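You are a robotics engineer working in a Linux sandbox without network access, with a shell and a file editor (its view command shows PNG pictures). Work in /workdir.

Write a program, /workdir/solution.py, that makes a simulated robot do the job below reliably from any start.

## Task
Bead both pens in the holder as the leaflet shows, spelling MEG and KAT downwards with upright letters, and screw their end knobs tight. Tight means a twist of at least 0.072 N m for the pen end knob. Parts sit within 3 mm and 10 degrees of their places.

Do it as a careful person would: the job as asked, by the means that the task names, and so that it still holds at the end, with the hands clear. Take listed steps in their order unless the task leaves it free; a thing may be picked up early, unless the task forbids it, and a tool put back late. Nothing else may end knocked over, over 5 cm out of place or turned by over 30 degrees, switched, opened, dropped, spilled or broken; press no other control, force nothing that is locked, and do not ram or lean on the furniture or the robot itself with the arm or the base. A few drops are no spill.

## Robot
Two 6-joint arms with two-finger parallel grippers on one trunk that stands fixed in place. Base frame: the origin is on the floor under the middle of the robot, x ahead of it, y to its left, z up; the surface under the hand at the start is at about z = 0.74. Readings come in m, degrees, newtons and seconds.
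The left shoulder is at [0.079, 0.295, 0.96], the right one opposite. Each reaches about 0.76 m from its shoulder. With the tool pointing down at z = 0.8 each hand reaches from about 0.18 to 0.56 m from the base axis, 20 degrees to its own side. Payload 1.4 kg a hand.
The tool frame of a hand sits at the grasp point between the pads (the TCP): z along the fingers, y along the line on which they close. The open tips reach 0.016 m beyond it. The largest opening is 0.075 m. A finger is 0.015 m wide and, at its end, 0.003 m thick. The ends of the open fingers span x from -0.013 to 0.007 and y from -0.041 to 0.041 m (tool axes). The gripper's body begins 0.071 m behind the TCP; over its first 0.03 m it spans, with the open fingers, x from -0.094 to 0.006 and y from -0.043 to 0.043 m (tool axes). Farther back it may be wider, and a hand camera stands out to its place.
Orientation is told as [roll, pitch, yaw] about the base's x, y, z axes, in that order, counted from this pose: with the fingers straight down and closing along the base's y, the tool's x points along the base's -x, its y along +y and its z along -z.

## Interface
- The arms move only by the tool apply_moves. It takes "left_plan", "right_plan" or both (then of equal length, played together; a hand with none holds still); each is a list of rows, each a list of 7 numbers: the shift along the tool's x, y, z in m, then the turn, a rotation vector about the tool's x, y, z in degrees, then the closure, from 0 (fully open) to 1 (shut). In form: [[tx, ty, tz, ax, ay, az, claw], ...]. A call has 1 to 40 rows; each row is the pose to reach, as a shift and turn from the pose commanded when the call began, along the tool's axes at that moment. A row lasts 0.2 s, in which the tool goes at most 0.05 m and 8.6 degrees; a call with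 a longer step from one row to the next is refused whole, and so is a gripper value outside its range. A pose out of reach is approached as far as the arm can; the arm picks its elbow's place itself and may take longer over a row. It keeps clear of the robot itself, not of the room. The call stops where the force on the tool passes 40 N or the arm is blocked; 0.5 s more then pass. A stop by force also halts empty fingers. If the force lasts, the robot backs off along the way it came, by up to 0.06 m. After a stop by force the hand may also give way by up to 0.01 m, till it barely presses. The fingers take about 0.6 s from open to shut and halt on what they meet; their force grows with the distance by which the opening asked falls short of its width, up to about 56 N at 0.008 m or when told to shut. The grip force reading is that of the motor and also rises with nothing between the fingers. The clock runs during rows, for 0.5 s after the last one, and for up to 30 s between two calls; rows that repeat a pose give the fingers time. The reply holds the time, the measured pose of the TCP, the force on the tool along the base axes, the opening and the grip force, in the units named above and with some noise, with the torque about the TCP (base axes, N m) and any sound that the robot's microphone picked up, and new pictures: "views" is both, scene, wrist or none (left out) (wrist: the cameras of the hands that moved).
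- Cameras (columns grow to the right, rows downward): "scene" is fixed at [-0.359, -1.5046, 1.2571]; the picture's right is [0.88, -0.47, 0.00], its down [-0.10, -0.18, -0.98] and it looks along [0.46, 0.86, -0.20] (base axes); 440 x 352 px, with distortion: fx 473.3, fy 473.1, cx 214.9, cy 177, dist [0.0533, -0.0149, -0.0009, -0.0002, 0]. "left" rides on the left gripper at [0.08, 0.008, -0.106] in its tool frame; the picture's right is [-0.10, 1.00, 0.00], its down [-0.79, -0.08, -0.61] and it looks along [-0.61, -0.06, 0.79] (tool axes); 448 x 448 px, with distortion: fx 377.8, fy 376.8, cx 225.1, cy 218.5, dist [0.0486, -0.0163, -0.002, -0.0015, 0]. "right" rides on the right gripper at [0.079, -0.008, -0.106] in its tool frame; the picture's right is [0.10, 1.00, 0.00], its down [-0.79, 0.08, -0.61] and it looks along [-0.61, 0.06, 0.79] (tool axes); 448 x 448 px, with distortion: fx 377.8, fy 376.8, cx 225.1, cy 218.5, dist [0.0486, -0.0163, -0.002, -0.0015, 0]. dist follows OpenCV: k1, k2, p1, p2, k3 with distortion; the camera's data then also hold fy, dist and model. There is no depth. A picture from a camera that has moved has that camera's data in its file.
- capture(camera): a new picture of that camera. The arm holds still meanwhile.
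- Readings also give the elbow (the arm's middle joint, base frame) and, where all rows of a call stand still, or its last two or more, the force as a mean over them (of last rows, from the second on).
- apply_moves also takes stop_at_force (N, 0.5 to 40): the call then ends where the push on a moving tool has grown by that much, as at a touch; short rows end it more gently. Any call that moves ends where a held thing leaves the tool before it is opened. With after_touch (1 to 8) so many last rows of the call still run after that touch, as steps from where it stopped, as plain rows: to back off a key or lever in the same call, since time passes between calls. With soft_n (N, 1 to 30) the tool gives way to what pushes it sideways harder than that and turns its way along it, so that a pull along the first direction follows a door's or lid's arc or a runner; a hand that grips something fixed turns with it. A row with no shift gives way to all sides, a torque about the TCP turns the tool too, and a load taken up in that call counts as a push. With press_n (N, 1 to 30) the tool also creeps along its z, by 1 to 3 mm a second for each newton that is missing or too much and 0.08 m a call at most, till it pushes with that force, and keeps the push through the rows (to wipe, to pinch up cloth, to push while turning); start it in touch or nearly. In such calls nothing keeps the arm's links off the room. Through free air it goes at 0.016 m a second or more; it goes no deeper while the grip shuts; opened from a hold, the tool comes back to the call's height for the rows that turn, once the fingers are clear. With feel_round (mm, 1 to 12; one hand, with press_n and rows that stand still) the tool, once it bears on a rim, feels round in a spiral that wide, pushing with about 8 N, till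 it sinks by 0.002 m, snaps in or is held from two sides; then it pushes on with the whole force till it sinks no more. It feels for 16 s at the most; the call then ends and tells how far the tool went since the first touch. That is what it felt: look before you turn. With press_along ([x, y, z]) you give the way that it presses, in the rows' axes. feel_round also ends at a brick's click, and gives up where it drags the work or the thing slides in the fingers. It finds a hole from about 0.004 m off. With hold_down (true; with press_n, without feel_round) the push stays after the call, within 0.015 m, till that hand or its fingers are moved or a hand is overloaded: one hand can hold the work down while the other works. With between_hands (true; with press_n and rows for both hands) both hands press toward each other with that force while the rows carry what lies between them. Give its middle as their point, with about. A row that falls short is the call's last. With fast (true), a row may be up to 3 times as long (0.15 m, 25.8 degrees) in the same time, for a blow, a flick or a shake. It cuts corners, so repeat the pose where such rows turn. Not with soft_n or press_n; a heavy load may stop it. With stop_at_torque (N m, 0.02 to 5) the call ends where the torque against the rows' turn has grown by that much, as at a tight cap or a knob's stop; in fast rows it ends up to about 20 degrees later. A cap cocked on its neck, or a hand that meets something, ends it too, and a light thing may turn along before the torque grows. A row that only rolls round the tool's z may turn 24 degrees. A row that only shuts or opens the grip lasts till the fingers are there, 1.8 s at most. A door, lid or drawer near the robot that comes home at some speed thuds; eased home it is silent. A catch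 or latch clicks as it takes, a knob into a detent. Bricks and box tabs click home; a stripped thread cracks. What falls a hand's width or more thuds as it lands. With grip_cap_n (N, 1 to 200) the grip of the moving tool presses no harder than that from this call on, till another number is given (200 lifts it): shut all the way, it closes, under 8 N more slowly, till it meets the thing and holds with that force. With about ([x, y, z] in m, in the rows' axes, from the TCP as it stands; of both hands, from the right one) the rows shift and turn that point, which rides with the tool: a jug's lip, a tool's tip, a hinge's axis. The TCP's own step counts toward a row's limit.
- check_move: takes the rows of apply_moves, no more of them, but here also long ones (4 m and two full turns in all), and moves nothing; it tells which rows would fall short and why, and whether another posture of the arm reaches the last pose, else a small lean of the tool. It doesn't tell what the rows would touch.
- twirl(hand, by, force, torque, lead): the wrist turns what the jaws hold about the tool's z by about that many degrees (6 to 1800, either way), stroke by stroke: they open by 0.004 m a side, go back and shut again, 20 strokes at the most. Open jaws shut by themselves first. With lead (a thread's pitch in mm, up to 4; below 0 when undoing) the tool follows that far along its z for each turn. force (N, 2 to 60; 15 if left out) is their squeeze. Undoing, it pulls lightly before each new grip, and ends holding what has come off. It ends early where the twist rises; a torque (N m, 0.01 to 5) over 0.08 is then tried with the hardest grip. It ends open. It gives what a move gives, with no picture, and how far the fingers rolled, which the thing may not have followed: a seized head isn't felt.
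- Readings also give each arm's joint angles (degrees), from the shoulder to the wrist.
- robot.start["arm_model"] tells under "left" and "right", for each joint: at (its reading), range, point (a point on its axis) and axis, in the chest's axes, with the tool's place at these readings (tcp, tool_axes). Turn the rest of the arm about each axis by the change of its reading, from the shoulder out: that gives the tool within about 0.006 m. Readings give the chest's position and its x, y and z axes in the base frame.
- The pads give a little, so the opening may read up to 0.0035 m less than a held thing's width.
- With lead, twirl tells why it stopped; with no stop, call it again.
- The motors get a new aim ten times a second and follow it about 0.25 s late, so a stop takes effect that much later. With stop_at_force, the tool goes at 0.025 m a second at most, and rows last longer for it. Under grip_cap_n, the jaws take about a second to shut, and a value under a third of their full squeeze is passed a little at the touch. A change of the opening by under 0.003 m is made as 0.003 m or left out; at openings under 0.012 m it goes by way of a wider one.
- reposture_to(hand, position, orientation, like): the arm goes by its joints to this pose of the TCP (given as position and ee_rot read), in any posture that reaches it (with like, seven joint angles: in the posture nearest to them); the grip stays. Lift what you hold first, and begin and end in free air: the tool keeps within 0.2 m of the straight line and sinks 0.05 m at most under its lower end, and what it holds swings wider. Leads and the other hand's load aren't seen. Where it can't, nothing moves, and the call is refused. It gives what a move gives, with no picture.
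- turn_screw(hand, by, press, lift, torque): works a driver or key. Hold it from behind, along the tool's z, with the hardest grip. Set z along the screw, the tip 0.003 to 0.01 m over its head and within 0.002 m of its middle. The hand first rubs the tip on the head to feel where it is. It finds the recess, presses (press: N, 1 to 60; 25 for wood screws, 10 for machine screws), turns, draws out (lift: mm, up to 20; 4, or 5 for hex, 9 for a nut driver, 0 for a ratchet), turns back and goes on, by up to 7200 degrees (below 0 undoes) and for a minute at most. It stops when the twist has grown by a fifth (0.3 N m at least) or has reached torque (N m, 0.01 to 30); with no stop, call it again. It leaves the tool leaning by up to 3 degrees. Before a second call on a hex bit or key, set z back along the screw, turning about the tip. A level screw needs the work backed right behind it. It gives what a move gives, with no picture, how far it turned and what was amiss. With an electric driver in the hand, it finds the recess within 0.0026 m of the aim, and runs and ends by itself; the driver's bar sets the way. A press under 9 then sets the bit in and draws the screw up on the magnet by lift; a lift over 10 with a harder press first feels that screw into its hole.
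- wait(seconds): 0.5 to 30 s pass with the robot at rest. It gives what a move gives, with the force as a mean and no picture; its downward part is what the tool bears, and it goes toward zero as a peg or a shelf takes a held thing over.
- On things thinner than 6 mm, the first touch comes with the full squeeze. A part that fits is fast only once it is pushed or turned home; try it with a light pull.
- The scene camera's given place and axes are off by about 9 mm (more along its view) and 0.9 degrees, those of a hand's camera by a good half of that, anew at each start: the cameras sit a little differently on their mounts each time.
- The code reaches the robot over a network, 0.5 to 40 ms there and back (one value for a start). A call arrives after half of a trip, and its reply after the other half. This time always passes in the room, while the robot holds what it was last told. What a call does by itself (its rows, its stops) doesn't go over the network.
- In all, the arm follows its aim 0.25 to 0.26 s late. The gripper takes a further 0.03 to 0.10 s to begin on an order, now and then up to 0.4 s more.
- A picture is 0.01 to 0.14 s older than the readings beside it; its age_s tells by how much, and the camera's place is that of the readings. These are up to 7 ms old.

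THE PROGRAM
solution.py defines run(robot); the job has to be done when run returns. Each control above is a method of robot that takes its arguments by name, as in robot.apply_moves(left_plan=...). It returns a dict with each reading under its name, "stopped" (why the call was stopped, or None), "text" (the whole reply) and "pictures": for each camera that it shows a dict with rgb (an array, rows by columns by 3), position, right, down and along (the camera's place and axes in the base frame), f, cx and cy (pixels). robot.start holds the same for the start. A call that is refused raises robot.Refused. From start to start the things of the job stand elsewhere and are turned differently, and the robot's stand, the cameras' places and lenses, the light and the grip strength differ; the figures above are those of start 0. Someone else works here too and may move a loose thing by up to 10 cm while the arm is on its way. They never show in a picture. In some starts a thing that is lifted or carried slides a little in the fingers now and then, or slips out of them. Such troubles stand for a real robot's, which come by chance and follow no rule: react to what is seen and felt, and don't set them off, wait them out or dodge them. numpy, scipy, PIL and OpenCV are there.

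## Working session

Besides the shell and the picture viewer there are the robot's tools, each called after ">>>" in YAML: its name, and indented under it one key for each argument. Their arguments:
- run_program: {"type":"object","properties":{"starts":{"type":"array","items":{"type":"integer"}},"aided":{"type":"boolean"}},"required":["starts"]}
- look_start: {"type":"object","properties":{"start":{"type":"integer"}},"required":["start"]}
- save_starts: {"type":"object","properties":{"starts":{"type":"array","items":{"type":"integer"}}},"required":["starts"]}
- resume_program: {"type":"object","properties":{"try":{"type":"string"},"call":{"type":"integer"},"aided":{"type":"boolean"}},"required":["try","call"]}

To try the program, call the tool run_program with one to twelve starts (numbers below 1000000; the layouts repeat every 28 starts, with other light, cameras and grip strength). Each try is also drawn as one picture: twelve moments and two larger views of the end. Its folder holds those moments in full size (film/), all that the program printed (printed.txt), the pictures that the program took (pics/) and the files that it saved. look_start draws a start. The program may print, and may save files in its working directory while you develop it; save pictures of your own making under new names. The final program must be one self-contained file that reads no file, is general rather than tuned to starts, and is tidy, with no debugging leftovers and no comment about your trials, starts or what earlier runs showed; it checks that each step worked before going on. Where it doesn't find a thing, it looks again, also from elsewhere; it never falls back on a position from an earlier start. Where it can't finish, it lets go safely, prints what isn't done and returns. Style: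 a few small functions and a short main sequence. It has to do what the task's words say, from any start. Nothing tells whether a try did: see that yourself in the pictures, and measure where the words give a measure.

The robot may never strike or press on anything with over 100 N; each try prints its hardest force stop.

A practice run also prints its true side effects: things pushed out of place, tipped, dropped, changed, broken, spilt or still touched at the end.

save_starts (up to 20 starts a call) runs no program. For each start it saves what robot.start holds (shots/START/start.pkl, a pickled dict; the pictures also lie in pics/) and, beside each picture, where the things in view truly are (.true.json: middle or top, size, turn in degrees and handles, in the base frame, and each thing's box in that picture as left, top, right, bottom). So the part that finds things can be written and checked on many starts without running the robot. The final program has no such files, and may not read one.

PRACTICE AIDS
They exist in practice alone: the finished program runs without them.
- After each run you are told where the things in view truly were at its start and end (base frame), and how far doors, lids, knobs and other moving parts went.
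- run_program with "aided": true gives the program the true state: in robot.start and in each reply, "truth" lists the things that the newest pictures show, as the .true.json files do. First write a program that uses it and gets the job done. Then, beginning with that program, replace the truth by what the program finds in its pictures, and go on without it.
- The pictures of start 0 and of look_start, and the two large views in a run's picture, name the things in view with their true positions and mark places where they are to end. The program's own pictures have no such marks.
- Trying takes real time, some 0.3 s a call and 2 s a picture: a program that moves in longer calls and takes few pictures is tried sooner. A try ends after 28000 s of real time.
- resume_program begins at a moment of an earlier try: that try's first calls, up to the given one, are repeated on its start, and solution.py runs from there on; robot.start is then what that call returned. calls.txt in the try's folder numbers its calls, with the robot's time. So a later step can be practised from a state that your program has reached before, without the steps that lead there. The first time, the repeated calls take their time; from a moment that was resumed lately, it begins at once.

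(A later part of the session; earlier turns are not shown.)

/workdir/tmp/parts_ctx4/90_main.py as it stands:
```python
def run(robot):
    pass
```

```bash
cd /workdir && ls && wc -l parts/*.py && cat tools/build.sh && cat tools/dev.py && cat parts/00_head.py parts/90_main.py
```

```text
__pycache__
parts
pics
runs
shots
solution.py
start0
tmp
tools
   27 parts/00_head.py
   89 parts/10_geom.py
   33 parts/20_kin.py
  101 parts/25_arm.py
  100 parts/30_shot.py
   45 parts/32_shapes.py
   70 parts/35_fit.py
  105 parts/40_calibrate.py
  233 parts/50_find.py
  106 parts/55_bench.py
   68 parts/58_survey.py
   63 parts/60_travel.py
  191 parts/65_grasp.py
   75 parts/68_fetch.py
   66 parts/70_pens.py
   68 parts/75_thread.py
   86 parts/80_knob.py
   42 parts/90_main.py
 1568 total
#!/bin/bash
# build.sh [experiment file]: development build
cd /workdir; cat parts/*.py tools/dev.py $1 > solution.py; python3 -m py_compile solution.py


# ================= development wrapper (not part of the final program)
import pickle as _pk, time as _tm, os as _os, traceback as _tb, builtins as _bi
np.set_printoptions(precision=4, suppress=True, linewidth=220)
class _Rec:
    def __init__(s, robot):
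        s._r = robot; s.start = robot.start; s.Refused = robot.Refused; s.log = [('start', {}, robot.start)]; s.notes = []
    def __getattr__(s, name):
        def call(*a, **k):
            r = getattr(s._r, name)(*a, **k)
            s.log.append((name, k, r))
            return r
        return call
_REC = None
def note(*a):
    _REC.notes.append(f'[{len(_REC.log)-1 + _BASE}] ' + ' '.join(str(x) for x in a))
import sys as _sys, types as _ty
def _register():
    m = _ty.ModuleType('sol'); m.__dict__.update(globals()); _sys.modules['sol'] = m
    for c in list(globals().values()):
        if isinstance(c, type) and c.__module__ == globals().get('__name__', 'builtins') and c.__name__ in ('Arm', 'Shot', 'Box', 'Piece', 'Bench', 'Pen', 'Grasp', 'Trouble'): c.__module__ = 'sol'
class _P(_pk.Pickler):
    def persistent_id(s, o): return 'robot' if isinstance(o, _Rec) else None
class _U(_pk.Unpickler):
    def persistent_load(s, i): return _REC
def checkpoint(obj, tag=''):
    _register(); n = len(_REC.log)-1 + _BASE
    _P(open(f'ck_{n:04d}.pkl', 'wb')).dump(obj); note('checkpoint', tag)
def restore(run, n):
    global _BASE
    _register(); _BASE = n; _REC.log[0][1]['base'] = n
    return _U(open(f'/workdir/runs/{run}/ck_{n:04d}.pkl', 'rb')).load()
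def true_offset(piece):
    key = piece.name + ' pen' if piece.shape is PEN else 'knob' if piece.name == 'knob' else piece.name + ' '
    place = piece.point(PEN_LENGTH / 2) if piece.shape is PEN else piece.place
    T = [t for n, k, r in _REC.log[-1:] for t in r.get('truth', []) if key in t['name'] and (piece.shape is PEN or not t['name'].endswith('pen'))]
    if not T: return None
    t = min(T, key=lambda t: np.linalg.norm(t['centre'] - place))
    return ((t['centre'] - place) / MM).round(), 'yaw', t['yaw'], round(yaw_of(piece.pose) / DEG), 'tilt', t['tilt'], round(np.arccos(np.clip(piece.pose[2, 2], -1, 1)) / DEG)
def _truths(): return [t for n, k, r in _REC.log[-2:] for t in r.get('truth', [])]
def true_way(held, pen):
    key = 'knob' if held.name == 'knob' else held.name + ' '
    P = [t for t in _truths() if t['name'] == pen.name + ' pen']; B = [t for t in _truths() if key in t['name'] and not t['name'].endswith('pen')]
    if not P or not B: return None
    b = min(B, key=lambda t: np.linalg.norm(t['centre'] - held.place)); p = P[-1]
    socket = np.array(p['centre'])
    return (np.r_[socket[:2] - b['centre'][:2], p['foot_top_z'][1] - b['foot_top_z'][0]] / MM).round(), 'yaw', b['yaw'], 'tilt', b['tilt'], p['tilt']
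def true_things(pen):
    T = {(t['name'], round(t['centre'][2], 2)): t for t in _truths() if np.hypot(*(t['centre'] - pen.place)[:2]) < .02}
    return [(t['name'].split()[0], t['foot_top_z'][0], t['yaw'], t['tilt']) for t in sorted(T.values(), key=lambda t: t['centre'][2])]
def final_report(bench):
    if 'truth' not in _REC.start: return
    park(bench)
    for pen in bench.pens.values():
        arm = bench.left
        travel(bench, arm, viewpoints(bench, arm, pen.point(.12), FAR, 45 * DEG, [bench.heading])[0]); arm.look()
        note('RESULT', pen.name, true_things(pen))
def truth(name):
    return [t for n, k, r in _REC.log[-1:] for t in r.get('truth', []) if name in t['name']]
Shot.__getstate__ = lambda s: {k: v for k, v in s.__dict__.items() if k not in ('lab', 'slopes', 'clear', 'spottiness')}
_BASE = 0
_run = run
def run(robot):
    global _REC
    _REC = _Rec(robot); t0 = _tm.time()
    try:
        globals().get('experiment', _run)(_REC)
    except Exception:
        note(_tb.format_exc()); _bi.print(_tb.format_exc()[-500:])
    finally:
        for n, k, r in _REC.log:
            for p in r.get('pictures', {}).values():
                if not isinstance(p['rgb'], bytes): p['rgb'] = cv2.imencode('.png', p['rgb'])[1].tobytes()
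        _pk.dump(_REC.log, open('log.pkl', 'wb'))
        open('notes.txt', 'w').write('\n'.join(_REC.notes) + '\n')
        _bi.print('real', round(_tm.time() - t0), 's; pictures', sum(len(r.get('pictures', {})) for n, k, r in _REC.log))
"""Beads the two name pens as the leaflet shows and screws their end knobs tight.

Lengths are in metres and angles in radians. A pose is a 4 x 4 matrix in the base frame.
"""
from copy import copy
from dataclasses import dataclass, field, replace
from functools import cached_property
from itertools import combinations, product

import cv2
import numpy as np
from scipy.optimize import least_squares
from scipy.spatial.distance import cdist
from scipy.spatial.transform import Rotation

MM, DEG = 1e-3, np.pi / 180
X, Y, Z = np.eye(3)
TABLE = 0.74
# The leaflet: the beads of each pen from the bottom up, which spell MEG and KAT from the top down.
NAMES = {"pink": ("white", "green", "yellow", "red", "white"), "teal": ("black", "blue", "purple", "orange", "black")}
ATTEMPTS = 4


class Trouble(Exception):
    """A step that could not be done."""


# ---------------------------------------------------------------- the job

def prepare(bench):
    for attempt in range(ATTEMPTS):
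        try:
            return take_stock(bench, attempt * 5 * DEG)
        except Trouble as trouble:
            note('TROUBLE', trouble)
            print(f"Looking again, as {trouble}.")
    raise Trouble("the things for the job were not found")


def leaflet_steps(bench):
    """What is to be done, in order: the words for it, the function and the pen."""
    nearest_first = sorted(NAMES, key=lambda name: bench.pens[name].place @ bench.holder[:3, 0] if name in bench.pens else np.inf)
    return ([(f"the {name} pen into the holder", seat_pen, name) for name in nearest_first]
            + [(f"the {beads[k]} bead onto the {name} pen", add_bead, name) for k in range(5) for name, beads in NAMES.items()]
            + [(f"a knob tight onto the {name} pen", screw_on, name) for name in NAMES])


def work(bench, steps):
    while steps:
        note('STEP', steps[0][0]); checkpoint((bench, len(steps)), 'step')
        _, step, name = steps[0]
        step(bench, name)
        steps.pop(0)
    note('FINISHED'); checkpoint((bench, 0), 'step'); final_report(bench)
    park(bench)


def run(robot):
    bench = Bench(robot)
    steps = leaflet_steps(bench)
    try:
        prepare(bench)
        steps = leaflet_steps(bench)
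        work(bench, steps)
    except (Trouble, robot.Refused) as trouble:
        note('GIVING UP', _tb.format_exc())
        print(f"Stopping, as {trouble}. Not done: {'; '.join(words for words, _, _ in steps[:2])}.")
        if bench.board is not None:
            let_go(bench)
```

```bash
cd /workdir && cat parts/10_geom.py parts/25_arm.py parts/60_travel.py
```

```text
# ---------------------------------------------------------------- geometry

def turn(axis, angle):
    return Rotation.from_rotvec(np.asarray(angle)[..., None] * axis).as_matrix()


def pose(place=(0, 0, 0), axes=np.eye(3)):
    result = np.zeros(np.broadcast_shapes(np.shape(place)[:-1], np.shape(axes)[:-2]) + (4, 4))
    result[..., :3, :3], result[..., :3, 3], result[..., 3, 3] = axes, place, 1
    return result


def carry(frame, points):
    """Points given in a frame (or in each of many frames), in the frame's parent."""
    return points @ np.swapaxes(frame[..., :3, :3], -1, -2) + frame[..., None, :3, 3]


def inverse(frame):
    return np.linalg.inv(frame)


def rotation_vector(axes):
    return Rotation.from_matrix(axes).as_rotvec()


def shifted(frame, changes):
    """A pose shifted along the base's axes and turned about its own origin."""
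    return pose(frame[:3, 3] + changes[..., :3], Rotation.from_rotvec(changes[..., 3:]).as_matrix() @ frame[:3, :3])


def difference(start, end):
    """The change that takes one pose to another."""
    return np.r_[end[:3, 3] - start[:3, 3], rotation_vector(end[:3, :3] @ start[:3, :3].T)]


def between(start, end, count):
    return shifted(start, np.linspace(0, 1, count + 1)[1:, None] * difference(start, end))


def raised(frame, height):
    return pose(height * Z) @ frame


def yaw_of(frame):
    return np.arctan2(frame[1, 0], frame[0, 0])


def unit(vectors):
    return vectors / np.linalg.norm(vectors, axis=-1, keepdims=True)


def across(way):
    """Two directions square to a way and to each other."""
    return np.linalg.svd(way[None])[2][1:]


def wrap(angle, period=2 * np.pi):
    return (angle + period / 2) % period - period / 2


DOWN = np.diag([-1.0, 1.0, -1.0])


def aim(heading, tilt, roll=0.0):
    """Tool axes with the fingers tilted from straight down towards a heading."""
    return turn(Z, heading) @ turn(Y, -np.asarray(tilt)) @ turn(Z, roll) @ DOWN


@dataclass
class Box:
    pose: np.ndarray
    half: np.ndarray

    def distance(self, points):
        beyond = np.abs((points - self.pose[:3, 3]) @ self.pose[:3, :3]) - self.half
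        return np.linalg.norm(np.maximum(beyond, 0), axis=-1) + np.minimum(beyond.max(-1), 0)

    def hides(self, points, eye):
        start, rays = (eye - self.pose[:3, 3]) @ self.pose[:3, :3], (points - eye) @ self.pose[:3, :3] + 1e-12
        inner = np.sign(rays) * (self.half - 2 * MM)
        enters, leaves = ((-inner - start) / rays).max(-1), ((inner - start) / rays).min(-1)
        return (enters < np.minimum(leaves, 1)) & (leaves > 0)


def box_round(frame, parts):
    low, high = np.vstack(parts).min(0), np.vstack(parts).max(0)
    return Box(frame @ pose((low + high) / 2), (high - low) / 2)


OPENING = 75 * MM
ROW_SHIFT, ROW_TURN = 36 * MM, 7 * DEG


class Arm:
    """One arm: its last readings, its calibration and its moves, all in true poses."""

    def __init__(self, robot, name):
        self.robot, self.name, self.reading = robot, name, robot.start
        self.side = 1 if name == "left" else -1
        self.base = np.array(robot.start["chest position"]) + [0.06, 0.3 * self.side, 0]
        self.offsets, self.sag, self.stand = np.zeros(6), np.zeros(6), np.eye(4)
        camera = robot.start["pictures"][name]
        axes = Rotation.from_matrix(np.c_[camera["right"], camera["down"], camera["along"]]).as_matrix()
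        self.mount = inverse(self.told) @ pose(camera["position"], axes)
        self.claw, self.held, self.balance, self.screens = 0.0, None, np.ones(3), []

    def read(self, what):
        return self.reading[f"{self.name}_{what}"]

    @property
    def motors(self):
        angles = np.delete(self.read("joint angles"), 2) - [0, 0, 90, 90, 90, 0]
        return angles * [-self.side, 1, 1, 1, self.side, self.side] * DEG

    @property
    def told(self):
        """The tool's pose as the motors tell it."""
        axes = Rotation.from_euler("xyz", self.read("ee_rot"), degrees=True).as_matrix()
        return pose(self.read("position"), axes @ DOWN)

    @property
    def tool(self):
        return self.correction(self.motors) @ self.told

    def bend(self, joints):
        """How far the joints truly lie from their readings: offsets, and sag under the hand's weight."""
        frames = links(self.base, joints)
        levers = [np.cross(frame[..., :3, :3] @ axis, frames[-1][..., :3, 3] - frame[..., :3, 3])[..., 2]
                  for frame, axis in zip(frames, JOINT_AXES)]
        return self.offsets - self.sag * np.stack(levers, -1)

    def correction(self, motors, play=0.0):
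        true = self.stand @ links(self.base, motors + self.bend(motors) + play)[-1]
        return true @ inverse(links(self.base, motors)[-1])

    def motors_for(self, tools):
        joints = np.nan_to_num(posture(self.base, inverse(self.stand) @ tools), nan=np.pi)
        return joints - self.bend(joints)

    def reaches(self, tools):
        motors = self.motors_for(tools)
        return ((motors > JOINT_RANGE[0]) & (motors < JOINT_RANGE[1])).all(-1)

    def play(self, steps, claws=None, **options):
        """Plays rows, given as poses seen from the tool; returns why they were stopped, or None."""
        claws = [self.claw] * len(steps) if claws is None else claws
        rows = np.c_[steps[:, :3, 3], rotation_vector(steps[:, :3, :3]) / DEG, claws]
        self.reading = self.robot.apply_moves(**{f"{self.name}_plan": rows.tolist()}, **options)
        self.claw = float(claws[-1])
        return self.reading["stopped"]

    def follow(self, motors, pace=1.0, **options):
        """Goes through postures that lie close together, at a share of the greatest pace."""
        tools = links(self.base, motors)[-1]
        tools = np.concatenate([self.told[None], tools])
        steps = inverse(tools[:-1]) @ tools[1:]
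        effort = np.maximum(np.linalg.norm(steps[:, :3, 3], axis=1) / ROW_SHIFT,
                            np.linalg.norm(rotation_vector(steps[:, :3, :3]), axis=1) / ROW_TURN)
        total = np.r_[0, np.cumsum(effort)]
        picks = np.searchsorted(total, np.linspace(0, total[-1], int(total[-1] / pace) + 2)[1:] - 1e-9)
        for part in np.array_split(picks, len(picks) // 40 + 1):
            stopped = self.play(inverse(self.told) @ tools[part], **options)
            if stopped:
                return stopped

    def glide(self, tool, **options):
        """Goes to a pose by the joints."""
        return self.follow(np.linspace(self.motors, self.motors_for(tool), 200), **options)

    def line(self, tool, pace=0.25, **options):
        """Goes straight to a pose."""
        return self.follow(self.motors_for(between(self.tool, tool, 200)), pace, **options)

    def settle(self, tool, within=0.6 * MM, tries=8):
        """Goes straight to a pose, and nudges the tool while the soft joints leave it off; its height counts half."""
        self.line(tool)
        for _ in range(tries):
            change = difference(self.tool, tool)
            if np.linalg.norm(change[:3] * [1, 1, 0.5]) < within:
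                break
            self.line(shifted(self.tool, 0.6 * change))

    def open_to(self, width, rows=1, **options):
        return self.play(np.tile(np.eye(4), (rows, 1, 1)), [1 - width / OPENING] * rows, **options)

    def look(self):
        self.play(np.eye(4)[None], views="wrist")
        return Shot(self, self.reading["pictures"][self.name])


# ---------------------------------------------------------------- keeping clear of things

# The hand as balls: x, y, z and radius in the tool's frame.
FINGER_BALLS = np.vstack([np.interp([0, 0.07, 0.16, 0.28, 0.45, 0.7, 1], [0, 1], [0, 1])[:, None] * np.subtract(root, tip) + tip
                          for tip, root in [((3.5, 1, 11.5, 3), (-6, 12, -55, 14)), ((1, 1, 11.5, 3), (-32, 12, -55, 14)),
                                            ((-1.5, 1, 11.5, 3), (-62, 12, -55, 14))]]) * MM
BODY_BALLS = np.array([(x, y, -88, 23) for x in (-15, -44, -75) for y in (-27, 0, 27)]
                      + [(-44, 0, -125, 40), (-44, 0, -166, 40), (-95, 0, -170, 36), (86, 0, -114, 21), (55, 0, -122, 14), (25, 0, -126, 14)]) * MM
HIGH, ARMS_APART = 0.97, 15 * MM


def as_balls(arm, motors, width):
    """The centres, in each posture, and the radii of balls that stand for the hand, its load and the forearm."""
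    frames = [arm.stand @ frame for frame in links(arm.base, motors + arm.bend(motors))]
    fingers = [(FINGER_BALLS + [0, width / 2, 0, 0]) * [1, side, 1, 1] for side in (1, -1)]
    load = [np.r_[arm.held.point(height), 8 * MM] for height in np.arange(0, np.vstack(arm.held.shape)[:, 2].max(), BEAD)] if arm.held else []
    balls = np.vstack([BODY_BALLS, *load, *fingers])
    forearm = np.linspace(0.4, 1, 5)[:, None] * FOREARM
    centres = [carry(frames[-1], balls[:, :3]), carry(frames[2], forearm), carry(frames[3], WRIST[None] / 2)]
    return np.concatenate(centres, -2), np.r_[balls[:, 3], [35 * MM] * 6]


def clearance(bench, arm, motors, width, but=None):
    """How far an arm keeps from the things, the other arm and (but for the fingertips) the table, in each posture."""
    centres, radii = as_balls(arm, motors, width)
    other = bench.other(arm)
    balls = np.r_[bench.balls(but), np.column_stack(as_balls(other, other.motors, other.read("grip_width"))) + [0, 0, 0, ARMS_APART]]
    distances = [np.where(radii > 8 * MM, centres[..., 2] - bench.floor(centres), 1)] + [box.distance(centres) for box in bench.boxes(but)]
    distances.append([(cdist(own, balls[:, :3]) - balls[:, 3]).min(1) for own in centres])
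    return (np.min(distances, 0) - radii).min(-1)


def lifted(arm, tool, height):
    """A pose above the given one, drawn in towards the arm as far as its reach asks."""
    inwards = unit((arm.base - tool[:3, 3]) * [1, 1, 0])
    shifts = np.linspace(0, 0.2, 21)[:, None] * inwards + max(height - tool[2, 3], 0) * Z
    choices = pose(shifts) @ tool
    return choices[np.argmax(arm.reaches(choices))] if arm.reaches(choices).any() else tool


def travel(bench, arm, goal, but=None):
    """Takes the tool to a pose by the way that best keeps clear of everything."""
    start, ways = arm.tool, []
    width = max(arm.read("grip_width"), OPENING * (1 - arm.claw))
    for leaving, arriving in product((0, 0.84, HIGH, HIGH + 0.1), repeat=2):
        stops = [arm.motors, *arm.motors_for(np.array([lifted(arm, start, leaving), lifted(arm, goal, arriving), goal]))]
        motors = np.vstack([np.linspace(a, b, 100) for a, b in zip(stops, stops[1:])])
        gaps = clearance(bench, arm, motors[::4], width, but)
        lengths = np.linalg.norm(np.diff(np.r_[motors[::4], motors[-1:]], axis=0), axis=1)
        ways.append((lengths @ (1 + 300 * np.exp(-gaps / (7 * MM))), gaps.min(), motors))
    _, gap, motors = min(ways, key=lambda way: way[0])
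    note('travel', arm.name, goal[:3, 3].round(3), 'gap', round(gap / MM)) if gap < 8 * MM else 0
    stopped = arm.follow(motors)
    if stopped or np.linalg.norm(difference(arm.tool, goal)[:3]) > 25 * MM:
        raise Trouble(f"the {arm.name} arm was held up on its way")


def park(bench, *arms):
    for arm in arms or bench.arms:
        if np.linalg.norm(difference(arm.tool, resting(arm))[:3]) > 30 * MM:
            travel(bench, arm, resting(arm))
```

```bash
cd /workdir && cat parts/65_grasp.py parts/68_fetch.py
```

```text
# ---------------------------------------------------------------- looking closely

# Points in the tool's frame: where a thing sits in the pads, and where things are seen well from near and from farther off.
PAD, NEAR, FAR = np.array([[2.2, 0, 9.9], [15, 0, 50], [-20, 0, 145]]) * MM
GAPE = 28 * MM


def tool_at(point, axes, pad=PAD):
    """The tool poses with some axes that put a point of the hand at a point in the room."""
    return pose(point - (axes @ pad[..., None])[..., 0], axes)


def all_ways(*choices):
    return [values.ravel() for values in np.meshgrid(*choices)]


def bearing(arm, place):
    return np.arctan2(*(place - arm.base)[1::-1])


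def hindrance(bench, arm, tools, but=None, approach=0 * Z):
    """For each tool pose a cost that grows near other things, there and on the approach; infinite where the hand cannot be."""
    pairs, costs = np.array([tools, pose(approach) @ tools]), np.full(len(tools), np.inf)
    usable = arm.reaches(pairs.reshape(-1, 4, 4)).reshape(2, -1).all(0)
    if usable.any():
        motors = arm.motors_for(pairs[:, usable].reshape(-1, 4, 4))
        gaps = clearance(bench, arm, motors, GAPE, but).reshape(2, -1).min(0)
        costs[usable] = np.where(gaps > 0, 20 * np.exp(-np.abs(gaps) / (3 * MM)), np.inf)
    return costs


def viewpoints(bench, arm, place, spot, tilt, headings):
    """For each of some headings, the tool pose that shows a place best from about there."""
    ways, tilts, scales = all_ways(bearing(arm, place) + np.arange(-90, 91, 10) * DEG, np.arange(0, 66, 5) * DEG, [1, 1.3, 1.7, 2.3, 3.2])
    tools = tool_at(place, aim(ways, tilts), spot * scales[:, None])
    eyes = (tools @ arm.mount)[:, :3, 3]
    hidden = np.any([box.hides(eyes, place) for box in bench.boxes() if box.distance(place) > 8 * MM], 0)
    costs = 3 * hindrance(bench, arm, tools) + 5 * hidden + 2 * np.abs(tilts - tilt) + scales
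    if costs.min() == np.inf:
        raise Trouble(f"the {arm.name} hand cannot get a look at {place.round(2)}")
    return [tools[np.argmin(costs + 3 * np.abs(wrap(ways - heading)))] for heading in headings]


def look_round(bench, arm, place, spot=NEAR, tilt=35 * DEG):
    """Shots of a place from several sides."""
    shots, arm.claw = [], 0.4
    for tool in viewpoints(bench, arm, place, spot, tilt, bearing(arm, place) + np.array([-40, 40, 0]) * DEG):
        travel(bench, arm, tool)
        shots.append(arm.look())
    return shots


def examine(bench, arm, piece):
    """Takes a close look at what was noted as a piece; returns what is there, or None."""
    shots = look_round(bench, arm, piece.place)
    seen = identify(shots, piece.fitted(shots, upright(3 * MM, 3 * MM), reach=8, wobble=1.5).place)
    note('examine', piece.name, '->', seen.name, seen.place, ((seen.place - piece.place) / MM).round(1), 'up', seen.pose[2, 2].round(1), round(seen.strength, 2), 'true', true_offset(seen))
    checkpoint((shots, piece, seen), 'close')
    bench.forget(piece)
    if seen.strength < (1 if seen.shape is CUBE else 0.4):
        return None
    if abs(seen.place[2] - BEAD / 2 - bench.floor(seen.place)) > 7 * MM:
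        bench.clutter.append(seen.place)
        return None
    bench.remember(seen)
    return seen


# ---------------------------------------------------------------- taking hold and setting down

def squared_up(piece, tools):
    """The piece's axes, seen from each tool once the pads lie flat on it, and the angles by which they turn it."""
    axes = np.swapaxes(tools[..., :3, :3], -1, -2) @ piece.pose[:3, :3]
    flats = (axes @ piece.flats[np.argmax(axes[..., 1, :] @ piece.flats.T, -1), :, None])[..., 0]
    angles = np.arccos(np.minimum(flats[..., 1], 1)) * (piece.shape is not ROUND)
    return turn(unit(np.cross(flats, Y) + 1e-12), angles) @ axes, angles


def lean_of(piece, axes):
    """The tilt of the tool at which a piece, held with the given axes, is nearest to upright."""
    lean = np.arctan2(-axes[..., 0, 2], -axes[..., 2, 2])
    return wrap(lean, np.pi) if piece.shape is ROUND else lean


def fits(bench, arm, piece, axes, socket, slack=0.0):
    """Whether a piece, held with the given axes, can be brought upright to its place over a socket."""
    leans = np.reshape(lean_of(piece, axes), -1)
    low, high = (43 * DEG, 56 * DEG) if piece.shape is PEN else (22 * DEG, 54 * DEG)
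    farthest = socket + (0.08 if piece.shape is PEN else 0.135) * Z + (0.002 if slack else 0.008) * bench.holder[:3, 0]
    tools = tool_at(farthest, aim(np.full(len(leans), bench.heading), leans))
    return (np.abs(axes[..., 1, 2]) < 0.06) & (leans > low - slack) & (leans < high + slack) & arm.reaches(tools)


def over_floor(tools, floor):
    """Tool poses, raised where a fingertip would be under a height."""
    tips = carry(tools, np.vstack(both_fingers(FINGER[:1], 17 * MM)))[..., 2].min(-1)
    return pose(np.maximum(floor - tips, 0)[:, None] * Z) @ tools


def approach_to(piece, tools):
    """The shift from each grasp to where the hand waits before it: over a bead, and before a standing pen."""
    return -30 * MM * unit(tools[..., :3, 2] * [1, 1, 0] + 1e-9) if piece.shape is PEN and piece.stands else 16 * MM * Z


def best_grasp(bench, arm, piece, socket):
    """The cost and the tool pose of the best grasp: one that fits the pen, else one that stands the piece up, else any."""
    side = min((piece.pose[:3, :3] @ piece.flats.T).T, key=lambda flat: abs(flat[2]))
    headings, tilts, rolls = all_ways(np.arctan2(side[1], side[0]) + np.arange(0, 360, 10) * DEG,
                                      np.arange(-40, 71, 5) * DEG, np.array([0, 15, -15, 30, -30, 45, -45, 60, -60]) * DEG)
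    tools = over_floor(tool_at(piece.middle, aim(headings, tilts, rolls)), piece.middle[2] - BEAD / 2)
    axes, twists = squared_up(piece, tools)
    leans = lean_of(piece, axes)
    costs = np.minimum(np.where(np.abs(leans - 5 * DEG) < 56 * DEG, 6, 12) + 15 * axes[:, 1, 2] ** 2, 12)
    costs = np.where(fits(bench, arm, piece, axes, socket) & (rolls == 0), 3 * np.abs(leans - piece.best_lean), costs)
    costs += (60 if piece.shape is PEN else 12) * twists ** 2 + 15 * tools[:, 2, 1] ** 2 + 0.5 * wrap(headings - bearing(arm, piece.place)) ** 2
    costs += hindrance(bench, arm, tools, piece, approach_to(piece, tools))
    k = np.argmin(costs); note('  grasp', arm.name, piece.name, round(costs[k], 1), 'h/t/r/twist/lean', (np.array([wrap(headings[k]), tilts[k], rolls[k], twists[k], leans[k]]) / DEG).round())
    return costs.min(), tools[np.argmin(costs)]


def holds(arm):
    return arm.held is not None and 7 * MM < arm.read("grip_width") < 20 * MM


def check_hold(arm):
    """Makes sure that the piece is still in the fingers, and notes how it sits there."""
    shot = arm.look()
    if not holds(arm):
        raise Trouble(f"the {arm.held.name} piece is not in the fingers")
    view = shot.from_hand()
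    view.clear = np.ones_like(shot.clear)
    before = arm.held
    arm.held = arm.held.spotted(view, 4 * MM, (0, (5 if arm.held.shape is CUBE else 1.5) * DEG, 0))
    note('hold', arm.held.name, (arm.held.middle / MM).round(1), 'moved', (difference(before.pose, arm.held.pose) / [MM, MM, MM, DEG, DEG, DEG]).round(1), round(arm.held.strength, 2), shot.width, 'true', true_offset(arm.held.carried(arm.tool)))
    return shot


def pick(bench, arm, piece, tool):
    """Takes a piece with the tool about in the given pose, and lifts it clear."""
    arm.claw = 1 - GAPE / OPENING
    travel(bench, arm, pose(approach_to(piece, tool)) @ tool, but=None if piece.shape is PEN else piece)
    seen = piece.spotted(arm.look(), 6 * MM)
    note('pick', piece.name, ((seen.middle - piece.middle) / MM).round(1), round(seen.strength, 2), round(piece.strength, 2))
    if seen.strength < 0.5 * piece.strength:
        raise Trouble(f"the {piece.name} piece is no longer where it was")
    arm.settle(pose(seen.middle - piece.middle) @ tool, within=0.8 * MM)
    axes, middle = squared_up(seen, arm.tool)[0], seen.carried(inverse(arm.tool)).middle * [1, 0, 1]
    arm.held = replace(seen, pose=pose(middle, axes) @ pose(-seen.carried(inverse(seen.pose)).middle))
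    arm.open_to(0)
    bench.forget(piece)
    arm.line(raised(arm.tool, 55 * MM if piece.shape is PEN else 20 * MM))
    check_hold(arm)


def free_spot(bench, arm):
    """A free place on the table before the holder that an arm reaches from all sides."""
    along, aside = all_ways(np.arange(-0.23, -0.09, 0.01), np.arange(-0.5, 0.3, 0.01))
    spots = carry(bench.holder, np.c_[along, aside, 0 * along]) * [1, 1, 0] + (TABLE + BEAD / 2) * Z
    room = np.min([box.distance(spots) for box in bench.boxes()] + [np.linalg.norm(spots - ball[:3], axis=1) for ball in bench.balls()], 0)
    own, other = (np.linalg.norm((spots - each.base)[:, :2], axis=1) for each in (arm, bench.other(arm)))
    return spots[np.argmin(np.exp(-room / (25 * MM)) + 3 * np.abs(own - 0.32) + other)]


def set_down(bench, arm):
    """Sets the held piece on a free spot: upright if it can, else with its top towards the arm."""
    spot, held = free_spot(bench, arm), arm.held
    headings, tilts, rolls = all_ways(np.arange(-90, 91, 15) * DEG, np.arange(-40, 51, 5) * DEG, np.arange(-60, 61, 15) * DEG)
    axes = aim(bearing(arm, spot) + headings, tilts, rolls)
    ups = axes @ held.pose[:3, 2]
    slants = np.arccos(np.clip(np.abs(ups[:, 2]) if held.shape is ROUND else ups[:, 2], -1, 1))
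    lowest = ((held.shape[0] + held.place @ held.pose[:3, :3]) @ np.swapaxes(axes @ held.pose[:3, :3], 1, 2))[..., 2].min(1)
    tools = tool_at(spot, axes, held.middle)
    tools[:, 2, 3] = TABLE - lowest
    tools = over_floor(tools, TABLE)
    costs = 25 * wrap(slants, np.pi / 2) ** 2 + 7 * np.round(slants / (np.pi / 2)) + 2 * ups @ unit((spot - arm.base) * [1, 1, 0]) * (slants > 1)
    costs += 10 * tools[:, 2, 1] ** 2 + 0.3 * headings ** 2 + 0.3 * rolls ** 2 + hindrance(bench, arm, tools, approach=25 * MM * Z)
    tool = tools[np.argmin(costs)]
    k = np.argmin(costs); note('set down', held.name, spot, round(costs[k], 1), 'h/t/r/slant', (np.array([headings[k], tilts[k], rolls[k], slants[k]]) / DEG).round())
    travel(bench, arm, raised(tool, 25 * MM))
    arm.settle(tool, within=1.5 * MM)
    bench.remember(arm.held.carried(arm.tool))
    release(arm, 25 * MM * Z)


def release(arm, way):
    """Opens the fingers and draws them back."""
    arm.open_to(GAPE, grip_cap_n=200)
    arm.held = None
    arm.line(pose(way) @ arm.tool)


# ---------------------------------------------------------------- fetching

COLOURLESS = ("white", "black", "knob")


def examine_pen(bench, arm, pen):
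    shots = look_round(bench, arm, pen.point(0.08), FAR / 1.5, 45 * DEG)
    seen = pen.fitted(shots, upright(3 * MM, MM, 0, 2 * DEG), reach=8, wobble=1.5)
    note('examine pen', pen.name, ((seen.middle - pen.middle) / MM).round(1), round(seen.strength, 2), 'true', true_offset(seen))
    checkpoint((shots, pen, seen), 'close')
    bench.forget(pen)
    if seen.strength < 0.6 or colour_at(shots, seen.middle) != pen.name:
        return None
    bench.remember(seen)
    return seen


def candidates(bench, name):
    """What may be the thing of some name, the likeliest first."""
    if name in NAMES:
        return [bench.pens[name]] if name in bench.pens else []
    alike = [piece for piece in bench.pieces if piece.name == name or (name in COLOURLESS and piece.name in COLOURLESS)]
    return sorted(alike, key=lambda piece: (piece.name != name, np.linalg.norm(piece.place - bench.holder[:3, 3])))


def find(bench, name, socket):
    """The arm that takes a thing best, and the thing as that arm has seen it from close by."""
    for again in (False, True):
        if again:
            look_again(bench)
        for piece in candidates(bench, name):
            costs = [best_grasp(bench, arm, piece, socket)[0] for arm in bench.arms]
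            if min(costs) < np.inf:
                arm = bench.arms[np.argmin(costs)]
                park(bench, bench.other(arm))
                seen = (examine_pen if piece.shape is PEN else examine)(bench, arm, piece)
                if seen and seen.name == name:
                    return arm, seen
    raise Trouble(f"no {name} piece was found within reach")


def fetch(bench, name, socket):
    """Takes a thing so that it can go to its place over a socket, first setting it down better where needed."""
    for _ in range(5):
        park(bench)
        arm, piece = find(bench, name, socket)
        cost, tool = best_grasp(bench, arm, piece, socket)
        if cost < np.inf:
            pick(bench, arm, piece, tool)
            if fits(bench, arm, arm.held, arm.held.pose[:3, :3], socket, slack=3 * DEG).all():
                return arm
            put_away(bench, arm)
    raise Trouble(f"the {name} piece could not be taken as needed")


def put_away(bench, arm):
    """Returns a held pen to the rack, and sets any other piece on the table."""
    if arm.held.shape is not PEN:
        return set_down(bench, arm)
    others = [pen.place for pen in bench.pens.values()] + [bench.holder[:3, 3]]
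    hole = max(carry(bench.rack, RACK_HOLES), key=lambda hole: cdist([hole], others).min())
    heading = bearing(arm, hole)
    insert(bench, arm, hole, heading + wrap(yaw_of(bench.rack) - heading, 60 * DEG))


def let_go(bench):
    """Puts down what a hand still holds, and draws the arms back."""
    for arm in bench.arms:
        if holds(arm):
            put_away(bench, arm)
        elif arm.read("grip_width") < 20 * MM:
            release(arm, 0 * Z)
    park(bench)
```

```bash
cd /workdir && cat parts/70_pens.py parts/75_thread.py parts/80_knob.py
```

```text
# ---------------------------------------------------------------- putting things in their places

def lower(arm, tool):
    """Goes straight down to a pose unless something bars the way; returns the height that is left."""
    for _ in range(2):
        stopped = arm.line(tool, stop_at_force=12)
        note('lower', (difference(tool, arm.tool)[:3] / MM).round(1), arm.read('force'), bool(stopped))
        if not stopped:
            break
    return arm.tool[2, 3] - tool[2, 3]


def holding_up(arm, point, heading):
    """The tool pose that holds a piece upright with its lower end at a point."""
    return tool_at(point, aim(heading, lean_of(arm.held, arm.held.pose[:3, :3])), arm.held.mouth)


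def insert(bench, arm, hole, heading):
    """Lowers the held pen into a hole and leaves it there, trying a little to each side where it does not go in."""
    travel(bench, arm, holding_up(arm, hole + 15 * MM * Z, heading))
    for x, y, twist in ((0, 0, 0), (-4, 0, 6), (4, 0, -6), (0, -4, 15), (0, 4, -15), (0, 0, 30)):
        check_hold(arm)
        over = holding_up(arm, hole + np.array([x, y, 6]) * MM, heading + twist * DEG)
        arm.settle(over, within=MM)
        if lower(arm, raised(over, PEN_FOOT - hole[2] - 6 * MM)) < 6 * MM:
            bench.remember(arm.held.carried(arm.tool))
            return release(arm, approach_to(arm.held, arm.tool) + 10 * MM * Z)
        arm.line(raised(over, 5 * MM))
    raise Trouble(f"the {arm.held.name} pen does not go into its hole")


def sits(bench, goal):
    """Whether the hand that is nearest sees a thing in its place on the holder."""
    arm = min(bench.arms, key=lambda arm: np.linalg.norm(arm.tool[:3, 3] - goal.middle))
    arm.claw = 0.4
    travel(bench, arm, viewpoints(bench, arm, goal.middle, 1.3 * NEAR, 45 * DEG, [bench.heading])[0])
    shot = arm.look()
    seen = goal.spotted(shot, 5 * MM)
    colour = colour_at([shot], seen.middle)
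    note('sits', goal.name, colour, ((seen.middle - goal.middle) / MM).round(1), round(seen.strength, 2), 'true', true_offset(goal))
    checkpoint(([shot], goal, seen), 'sits')
    return seen.strength > 0.45 and colour in {"white": ["grey"], "knob": ["grey", "black"]}.get(goal.name, [goal.name])


def place(bench, goal, put):
    """Tries to put a thing in its place until it is seen there."""
    for _ in range(ATTEMPTS):
        try:
            put()
        except Trouble as trouble:
            note('TROUBLE', trouble)
            print(f"Trying again, as {trouble}.")
            let_go(bench)
        if sits(bench, goal):
            return
        note('NOT SEATED')
    raise Trouble(f"the {goal.name} piece is not in its place")


def seat_pen(bench, name):
    socket = bench.sockets[name]
    goal = Pen(name, pose((*socket[:2], PEN_FOOT), bench.holder[:3, :3]))
    place(bench, goal, lambda: insert(bench, fetch(bench, name, socket), socket, bench.heading))
    bench.remember(goal)


# ---------------------------------------------------------------- threading

def held_from_side(shot, arm):
    """The piece that an arm holds, where a shot of the other hand shows it behind the nearer finger."""
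    fingers = both_fingers(FINGER, arm.read("grip_width"))
    tool = spot(shot, fingers + [carry(arm.held.pose, arm.held.shape[0])], arm.tool, 8 * MM)
    nearer = fingers[int((shot.eye - tool[:3, 3]) @ tool[:3, 1] < 0)::2]
    shot.clear = shot.clear * cv2.erode(shot.without(nearer, tool), np.ones((3, 3), np.uint8))
    return arm.held.carried(tool).spotted(shot, 3 * MM)


def sighted(bench, arm, pen):
    """The way from the held piece's mouth to the pen's tip, from the cameras of both hands."""
    shots = check_hold(arm), bench.other(arm).look()
    held = arm.held.carried(arm.tool)
    rows, values = [], []
    for shot in shots:
        rod = pen.spotted(shot, 8 * MM, (DEG, DEG, 0))
        piece = held if shot.arm is arm else held_from_side(shot, arm)
        rows.append(across(rod.tip - shot.eye))
        values.append(rows[-1] @ (rod.tip - piece.mouth))
        note(' ', shot.arm.name, 'rod', ((rod.tip - pen.tip) / MM).round(1), round(rod.strength, 2), 'piece', ((piece.place - held.place) / MM).round(1), round(piece.strength, 2))
    way, misfit = np.linalg.lstsq(np.vstack(rows), np.concatenate(values), rcond=None)[:2]
    note(' way', (way / MM).round(1), 'misfit', (np.sqrt(misfit) / MM).round(1), 'true', true_way(held, pen))
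    checkpoint((shots, held, pen), 'sighted')
    return way


def line_up(bench, arm, pen, gap=4 * MM):
    """Brings the held piece upright and square just over a pen's tip, with the other hand watching from the side.

    Returns the tool pose at which the piece's mouth meets the tip.
    """
    travel(bench, arm, holding_up(arm, pen.tip + 12 * MM * Z, bench.heading), but=pen)
    watcher = bench.other(arm)
    watcher.claw = 0.9
    travel(bench, watcher, viewpoints(bench, watcher, pen.tip, FAR, 50 * DEG, [bench.heading + arm.side * 50 * DEG])[0])
    for _ in range(5):
        way = sighted(bench, arm, pen)
        on_tip = holding_up(arm, arm.held.carried(arm.tool).mouth + way, bench.heading)
        if np.linalg.norm((way + gap * Z) * [1, 1, 0.3]) < 0.8 * MM:
            break
        arm.settle(raised(on_tip, gap), within=0.5 * MM)
    return on_tip


def thread(bench, pen, name):
    """Fetches a bead and lowers it down a pen's rod, or fetches a knob and sets it on the tip."""
    arm = fetch(bench, name, bench.sockets[pen.name])
    entry, aside = (4 * MM, 2 * MM) if name == "knob" else (14 * MM, 4 * MM)
    for _ in range(ATTEMPTS):
        on_tip = line_up(bench, arm, pen)
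        if lower(arm, raised(on_tip, -entry)) < 5 * MM and np.linalg.norm(sighted(bench, arm, pen)[:2]) < aside:
            if name != "knob":
                lower(arm, raised(on_tip, pen.seat - PEN_LENGTH))
            return release(arm, 15 * MM * Z - 30 * MM * bench.holder[:3, 0])
        note('MISSED')
        arm.line(raised(on_tip, 10 * MM))
    raise Trouble(f"the {name} piece does not go onto the {pen.name} pen")


def add_bead(bench, name):
    pen = bench.pens[name]
    bead = Piece(NAMES[name][len(pen.beads)], pen.pose @ pose((pen.seat + BEAD / 2) * Z))
    place(bench, bead, lambda: thread(bench, pen, bead.name))
    pen.beads.append(bead.name)


# ---------------------------------------------------------------- the knobs

STROKE, PITCH, THREAD = 90 * DEG, 0.7 * MM, 4.3 * MM
# Squeezes in N, under which the knob slips in the pads at a growing twist, and twists in N m beyond the arm's own friction.
SQUEEZES, HOME, TIGHT = (20, 30, 40, 200), 0.045, 0.11
# The pen's play in its socket, and how far it winds up for each N m.
PEN_PLAY, WIND_UP = 6 * DEG, 75 * DEG


def best_swing(bench, arm, knob, pen):
    """The cost, the first heading and the tilt of the best clockwise stroke about a knob."""
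    headings, choices = bearing(arm, knob.place) + np.arange(120, -121, -5) * DEG, []
    count = round(STROKE / (5 * DEG)) + 1
    for tilt in np.arange(30, 56, 5) * DEG:
        tools = tool_at(knob.place, aim(headings, np.full(len(headings), tilt)))
        costs = hindrance(bench, arm, tools, pen, 8 * MM * unit(knob.place - arm.base)) + 0.1 * (headings - bearing(arm, knob.place)) ** 2
        choices += [(costs[k:k + count].mean() + abs(tilt - 40 * DEG), headings[k], tilt) for k in range(len(headings) - count + 1)]
    return min(choices)


def stroke_knob(arm, tool_for, squeeze, friction):
    """Grips the knob and turns it by one stroke; returns the mean torque against it."""
    def swing(start, end):
        return arm.follow(arm.motors_for(tool_for(np.linspace(start, end, 100))))

    arm.settle(tool_for(0), within=MM)
    arm.open_to(0, grip_cap_n=squeeze)
    if not 10 * MM < arm.read("grip_width") < 16 * MM:
        raise Trouble("the knob is not in the fingers")
    torques, stops = [], np.r_[0, np.linspace(STROKE / 3, STROKE, 6)]
    for start, end in zip(stops, stops[1:]):
        if swing(start, end):
            raise Trouble("the hand was stopped while turning the knob")
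        torques.append(arm.read("moment")[2])
    twist = np.mean(torques) - friction
    note('stroke', squeeze, arm.read('grip_width'), arm.read('grasp_force'), torques, round(np.mean(torques), 3), round(twist, 3), arm.read('force'))
    eased = STROKE - (PEN_PLAY + WIND_UP * twist if twist > HOME else 0)
    if eased < STROKE:
        swing(STROKE, eased)
    arm.open_to(GAPE)
    swing(eased, 0)
    return np.mean(torques)


def tighten(bench, pen, knob):
    """Turns a knob home, and then with a growing squeeze until the twist is well over what is asked."""
    park(bench)
    arm = min(bench.arms, key=lambda arm: best_swing(bench, arm, knob, pen)[0])
    shots = look_round(bench, arm, knob.place, 1.3 * NEAR, 45 * DEG)
    capped = replace(pen, beads=pen.beads + ["knob"]).fitted(shots, upright(MM, 1.5 * MM, 0, DEG), reach=6, wobble=1.5)
    knob = replace(knob, pose=capped.pose @ inverse(pen.pose) @ knob.pose)
    cost, heading, tilt = best_swing(bench, arm, knob, pen)
    note('tighten', arm.name, round(cost, 1), round(heading / DEG), round(tilt / DEG), ((capped.tip - pen.tip) / MM).round(1), round(capped.strength, 2), 'true', true_offset(knob))
    checkpoint((shots, pen, capped), 'capped')
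    if cost == np.inf:
        raise Trouble("no arm can turn the knob")
    arm.claw = 1 - GAPE / OPENING
    travel(bench, arm, tool_at(knob.place + 20 * MM * Z, aim(heading, tilt)), but=pen)
    torques, level = [], 0
    while len(torques) < 45:
        middle = knob.place - min(len(torques) * PITCH * STROKE / (2 * np.pi), THREAD) * Z
        friction = np.median(torques) if len(torques) > 3 else np.inf
        torques.append(stroke_knob(arm, lambda angle: tool_at(middle, aim(heading - angle, tilt + 0 * angle)), SQUEEZES[level], friction))
        if len(torques) % 8 == 0: arm.look(); note('  knob', true_things(pen))
        twist = torques[-1] - friction
        if level and (twist > TIGHT or (twist > 0.7 * TIGHT and level == len(SQUEEZES) - 1)):
            return release(arm, 25 * MM * Z)
        level = min(level + 1, len(SQUEEZES) - 1) if twist > HOME else 0
    raise Trouble("the knob does not come tight")


def screw_on(bench, name):
    pen = bench.pens[name]
    knob = Piece("knob", pen.pose @ pose((PEN_LENGTH + 4.7 * MM) * Z))
    for attempt in range(ATTEMPTS):
        if not (attempt and sits(bench, knob)):
            place(bench, knob, lambda: thread(bench, pen, "knob"))
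        try:
            return tighten(bench, pen, knob)
        except Trouble as trouble:
            note('TROUBLE', trouble)
            print(f"Trying again, as {trouble}.")
            let_go(bench)
    raise Trouble(f"the knob of the {name} pen is not tight")
```

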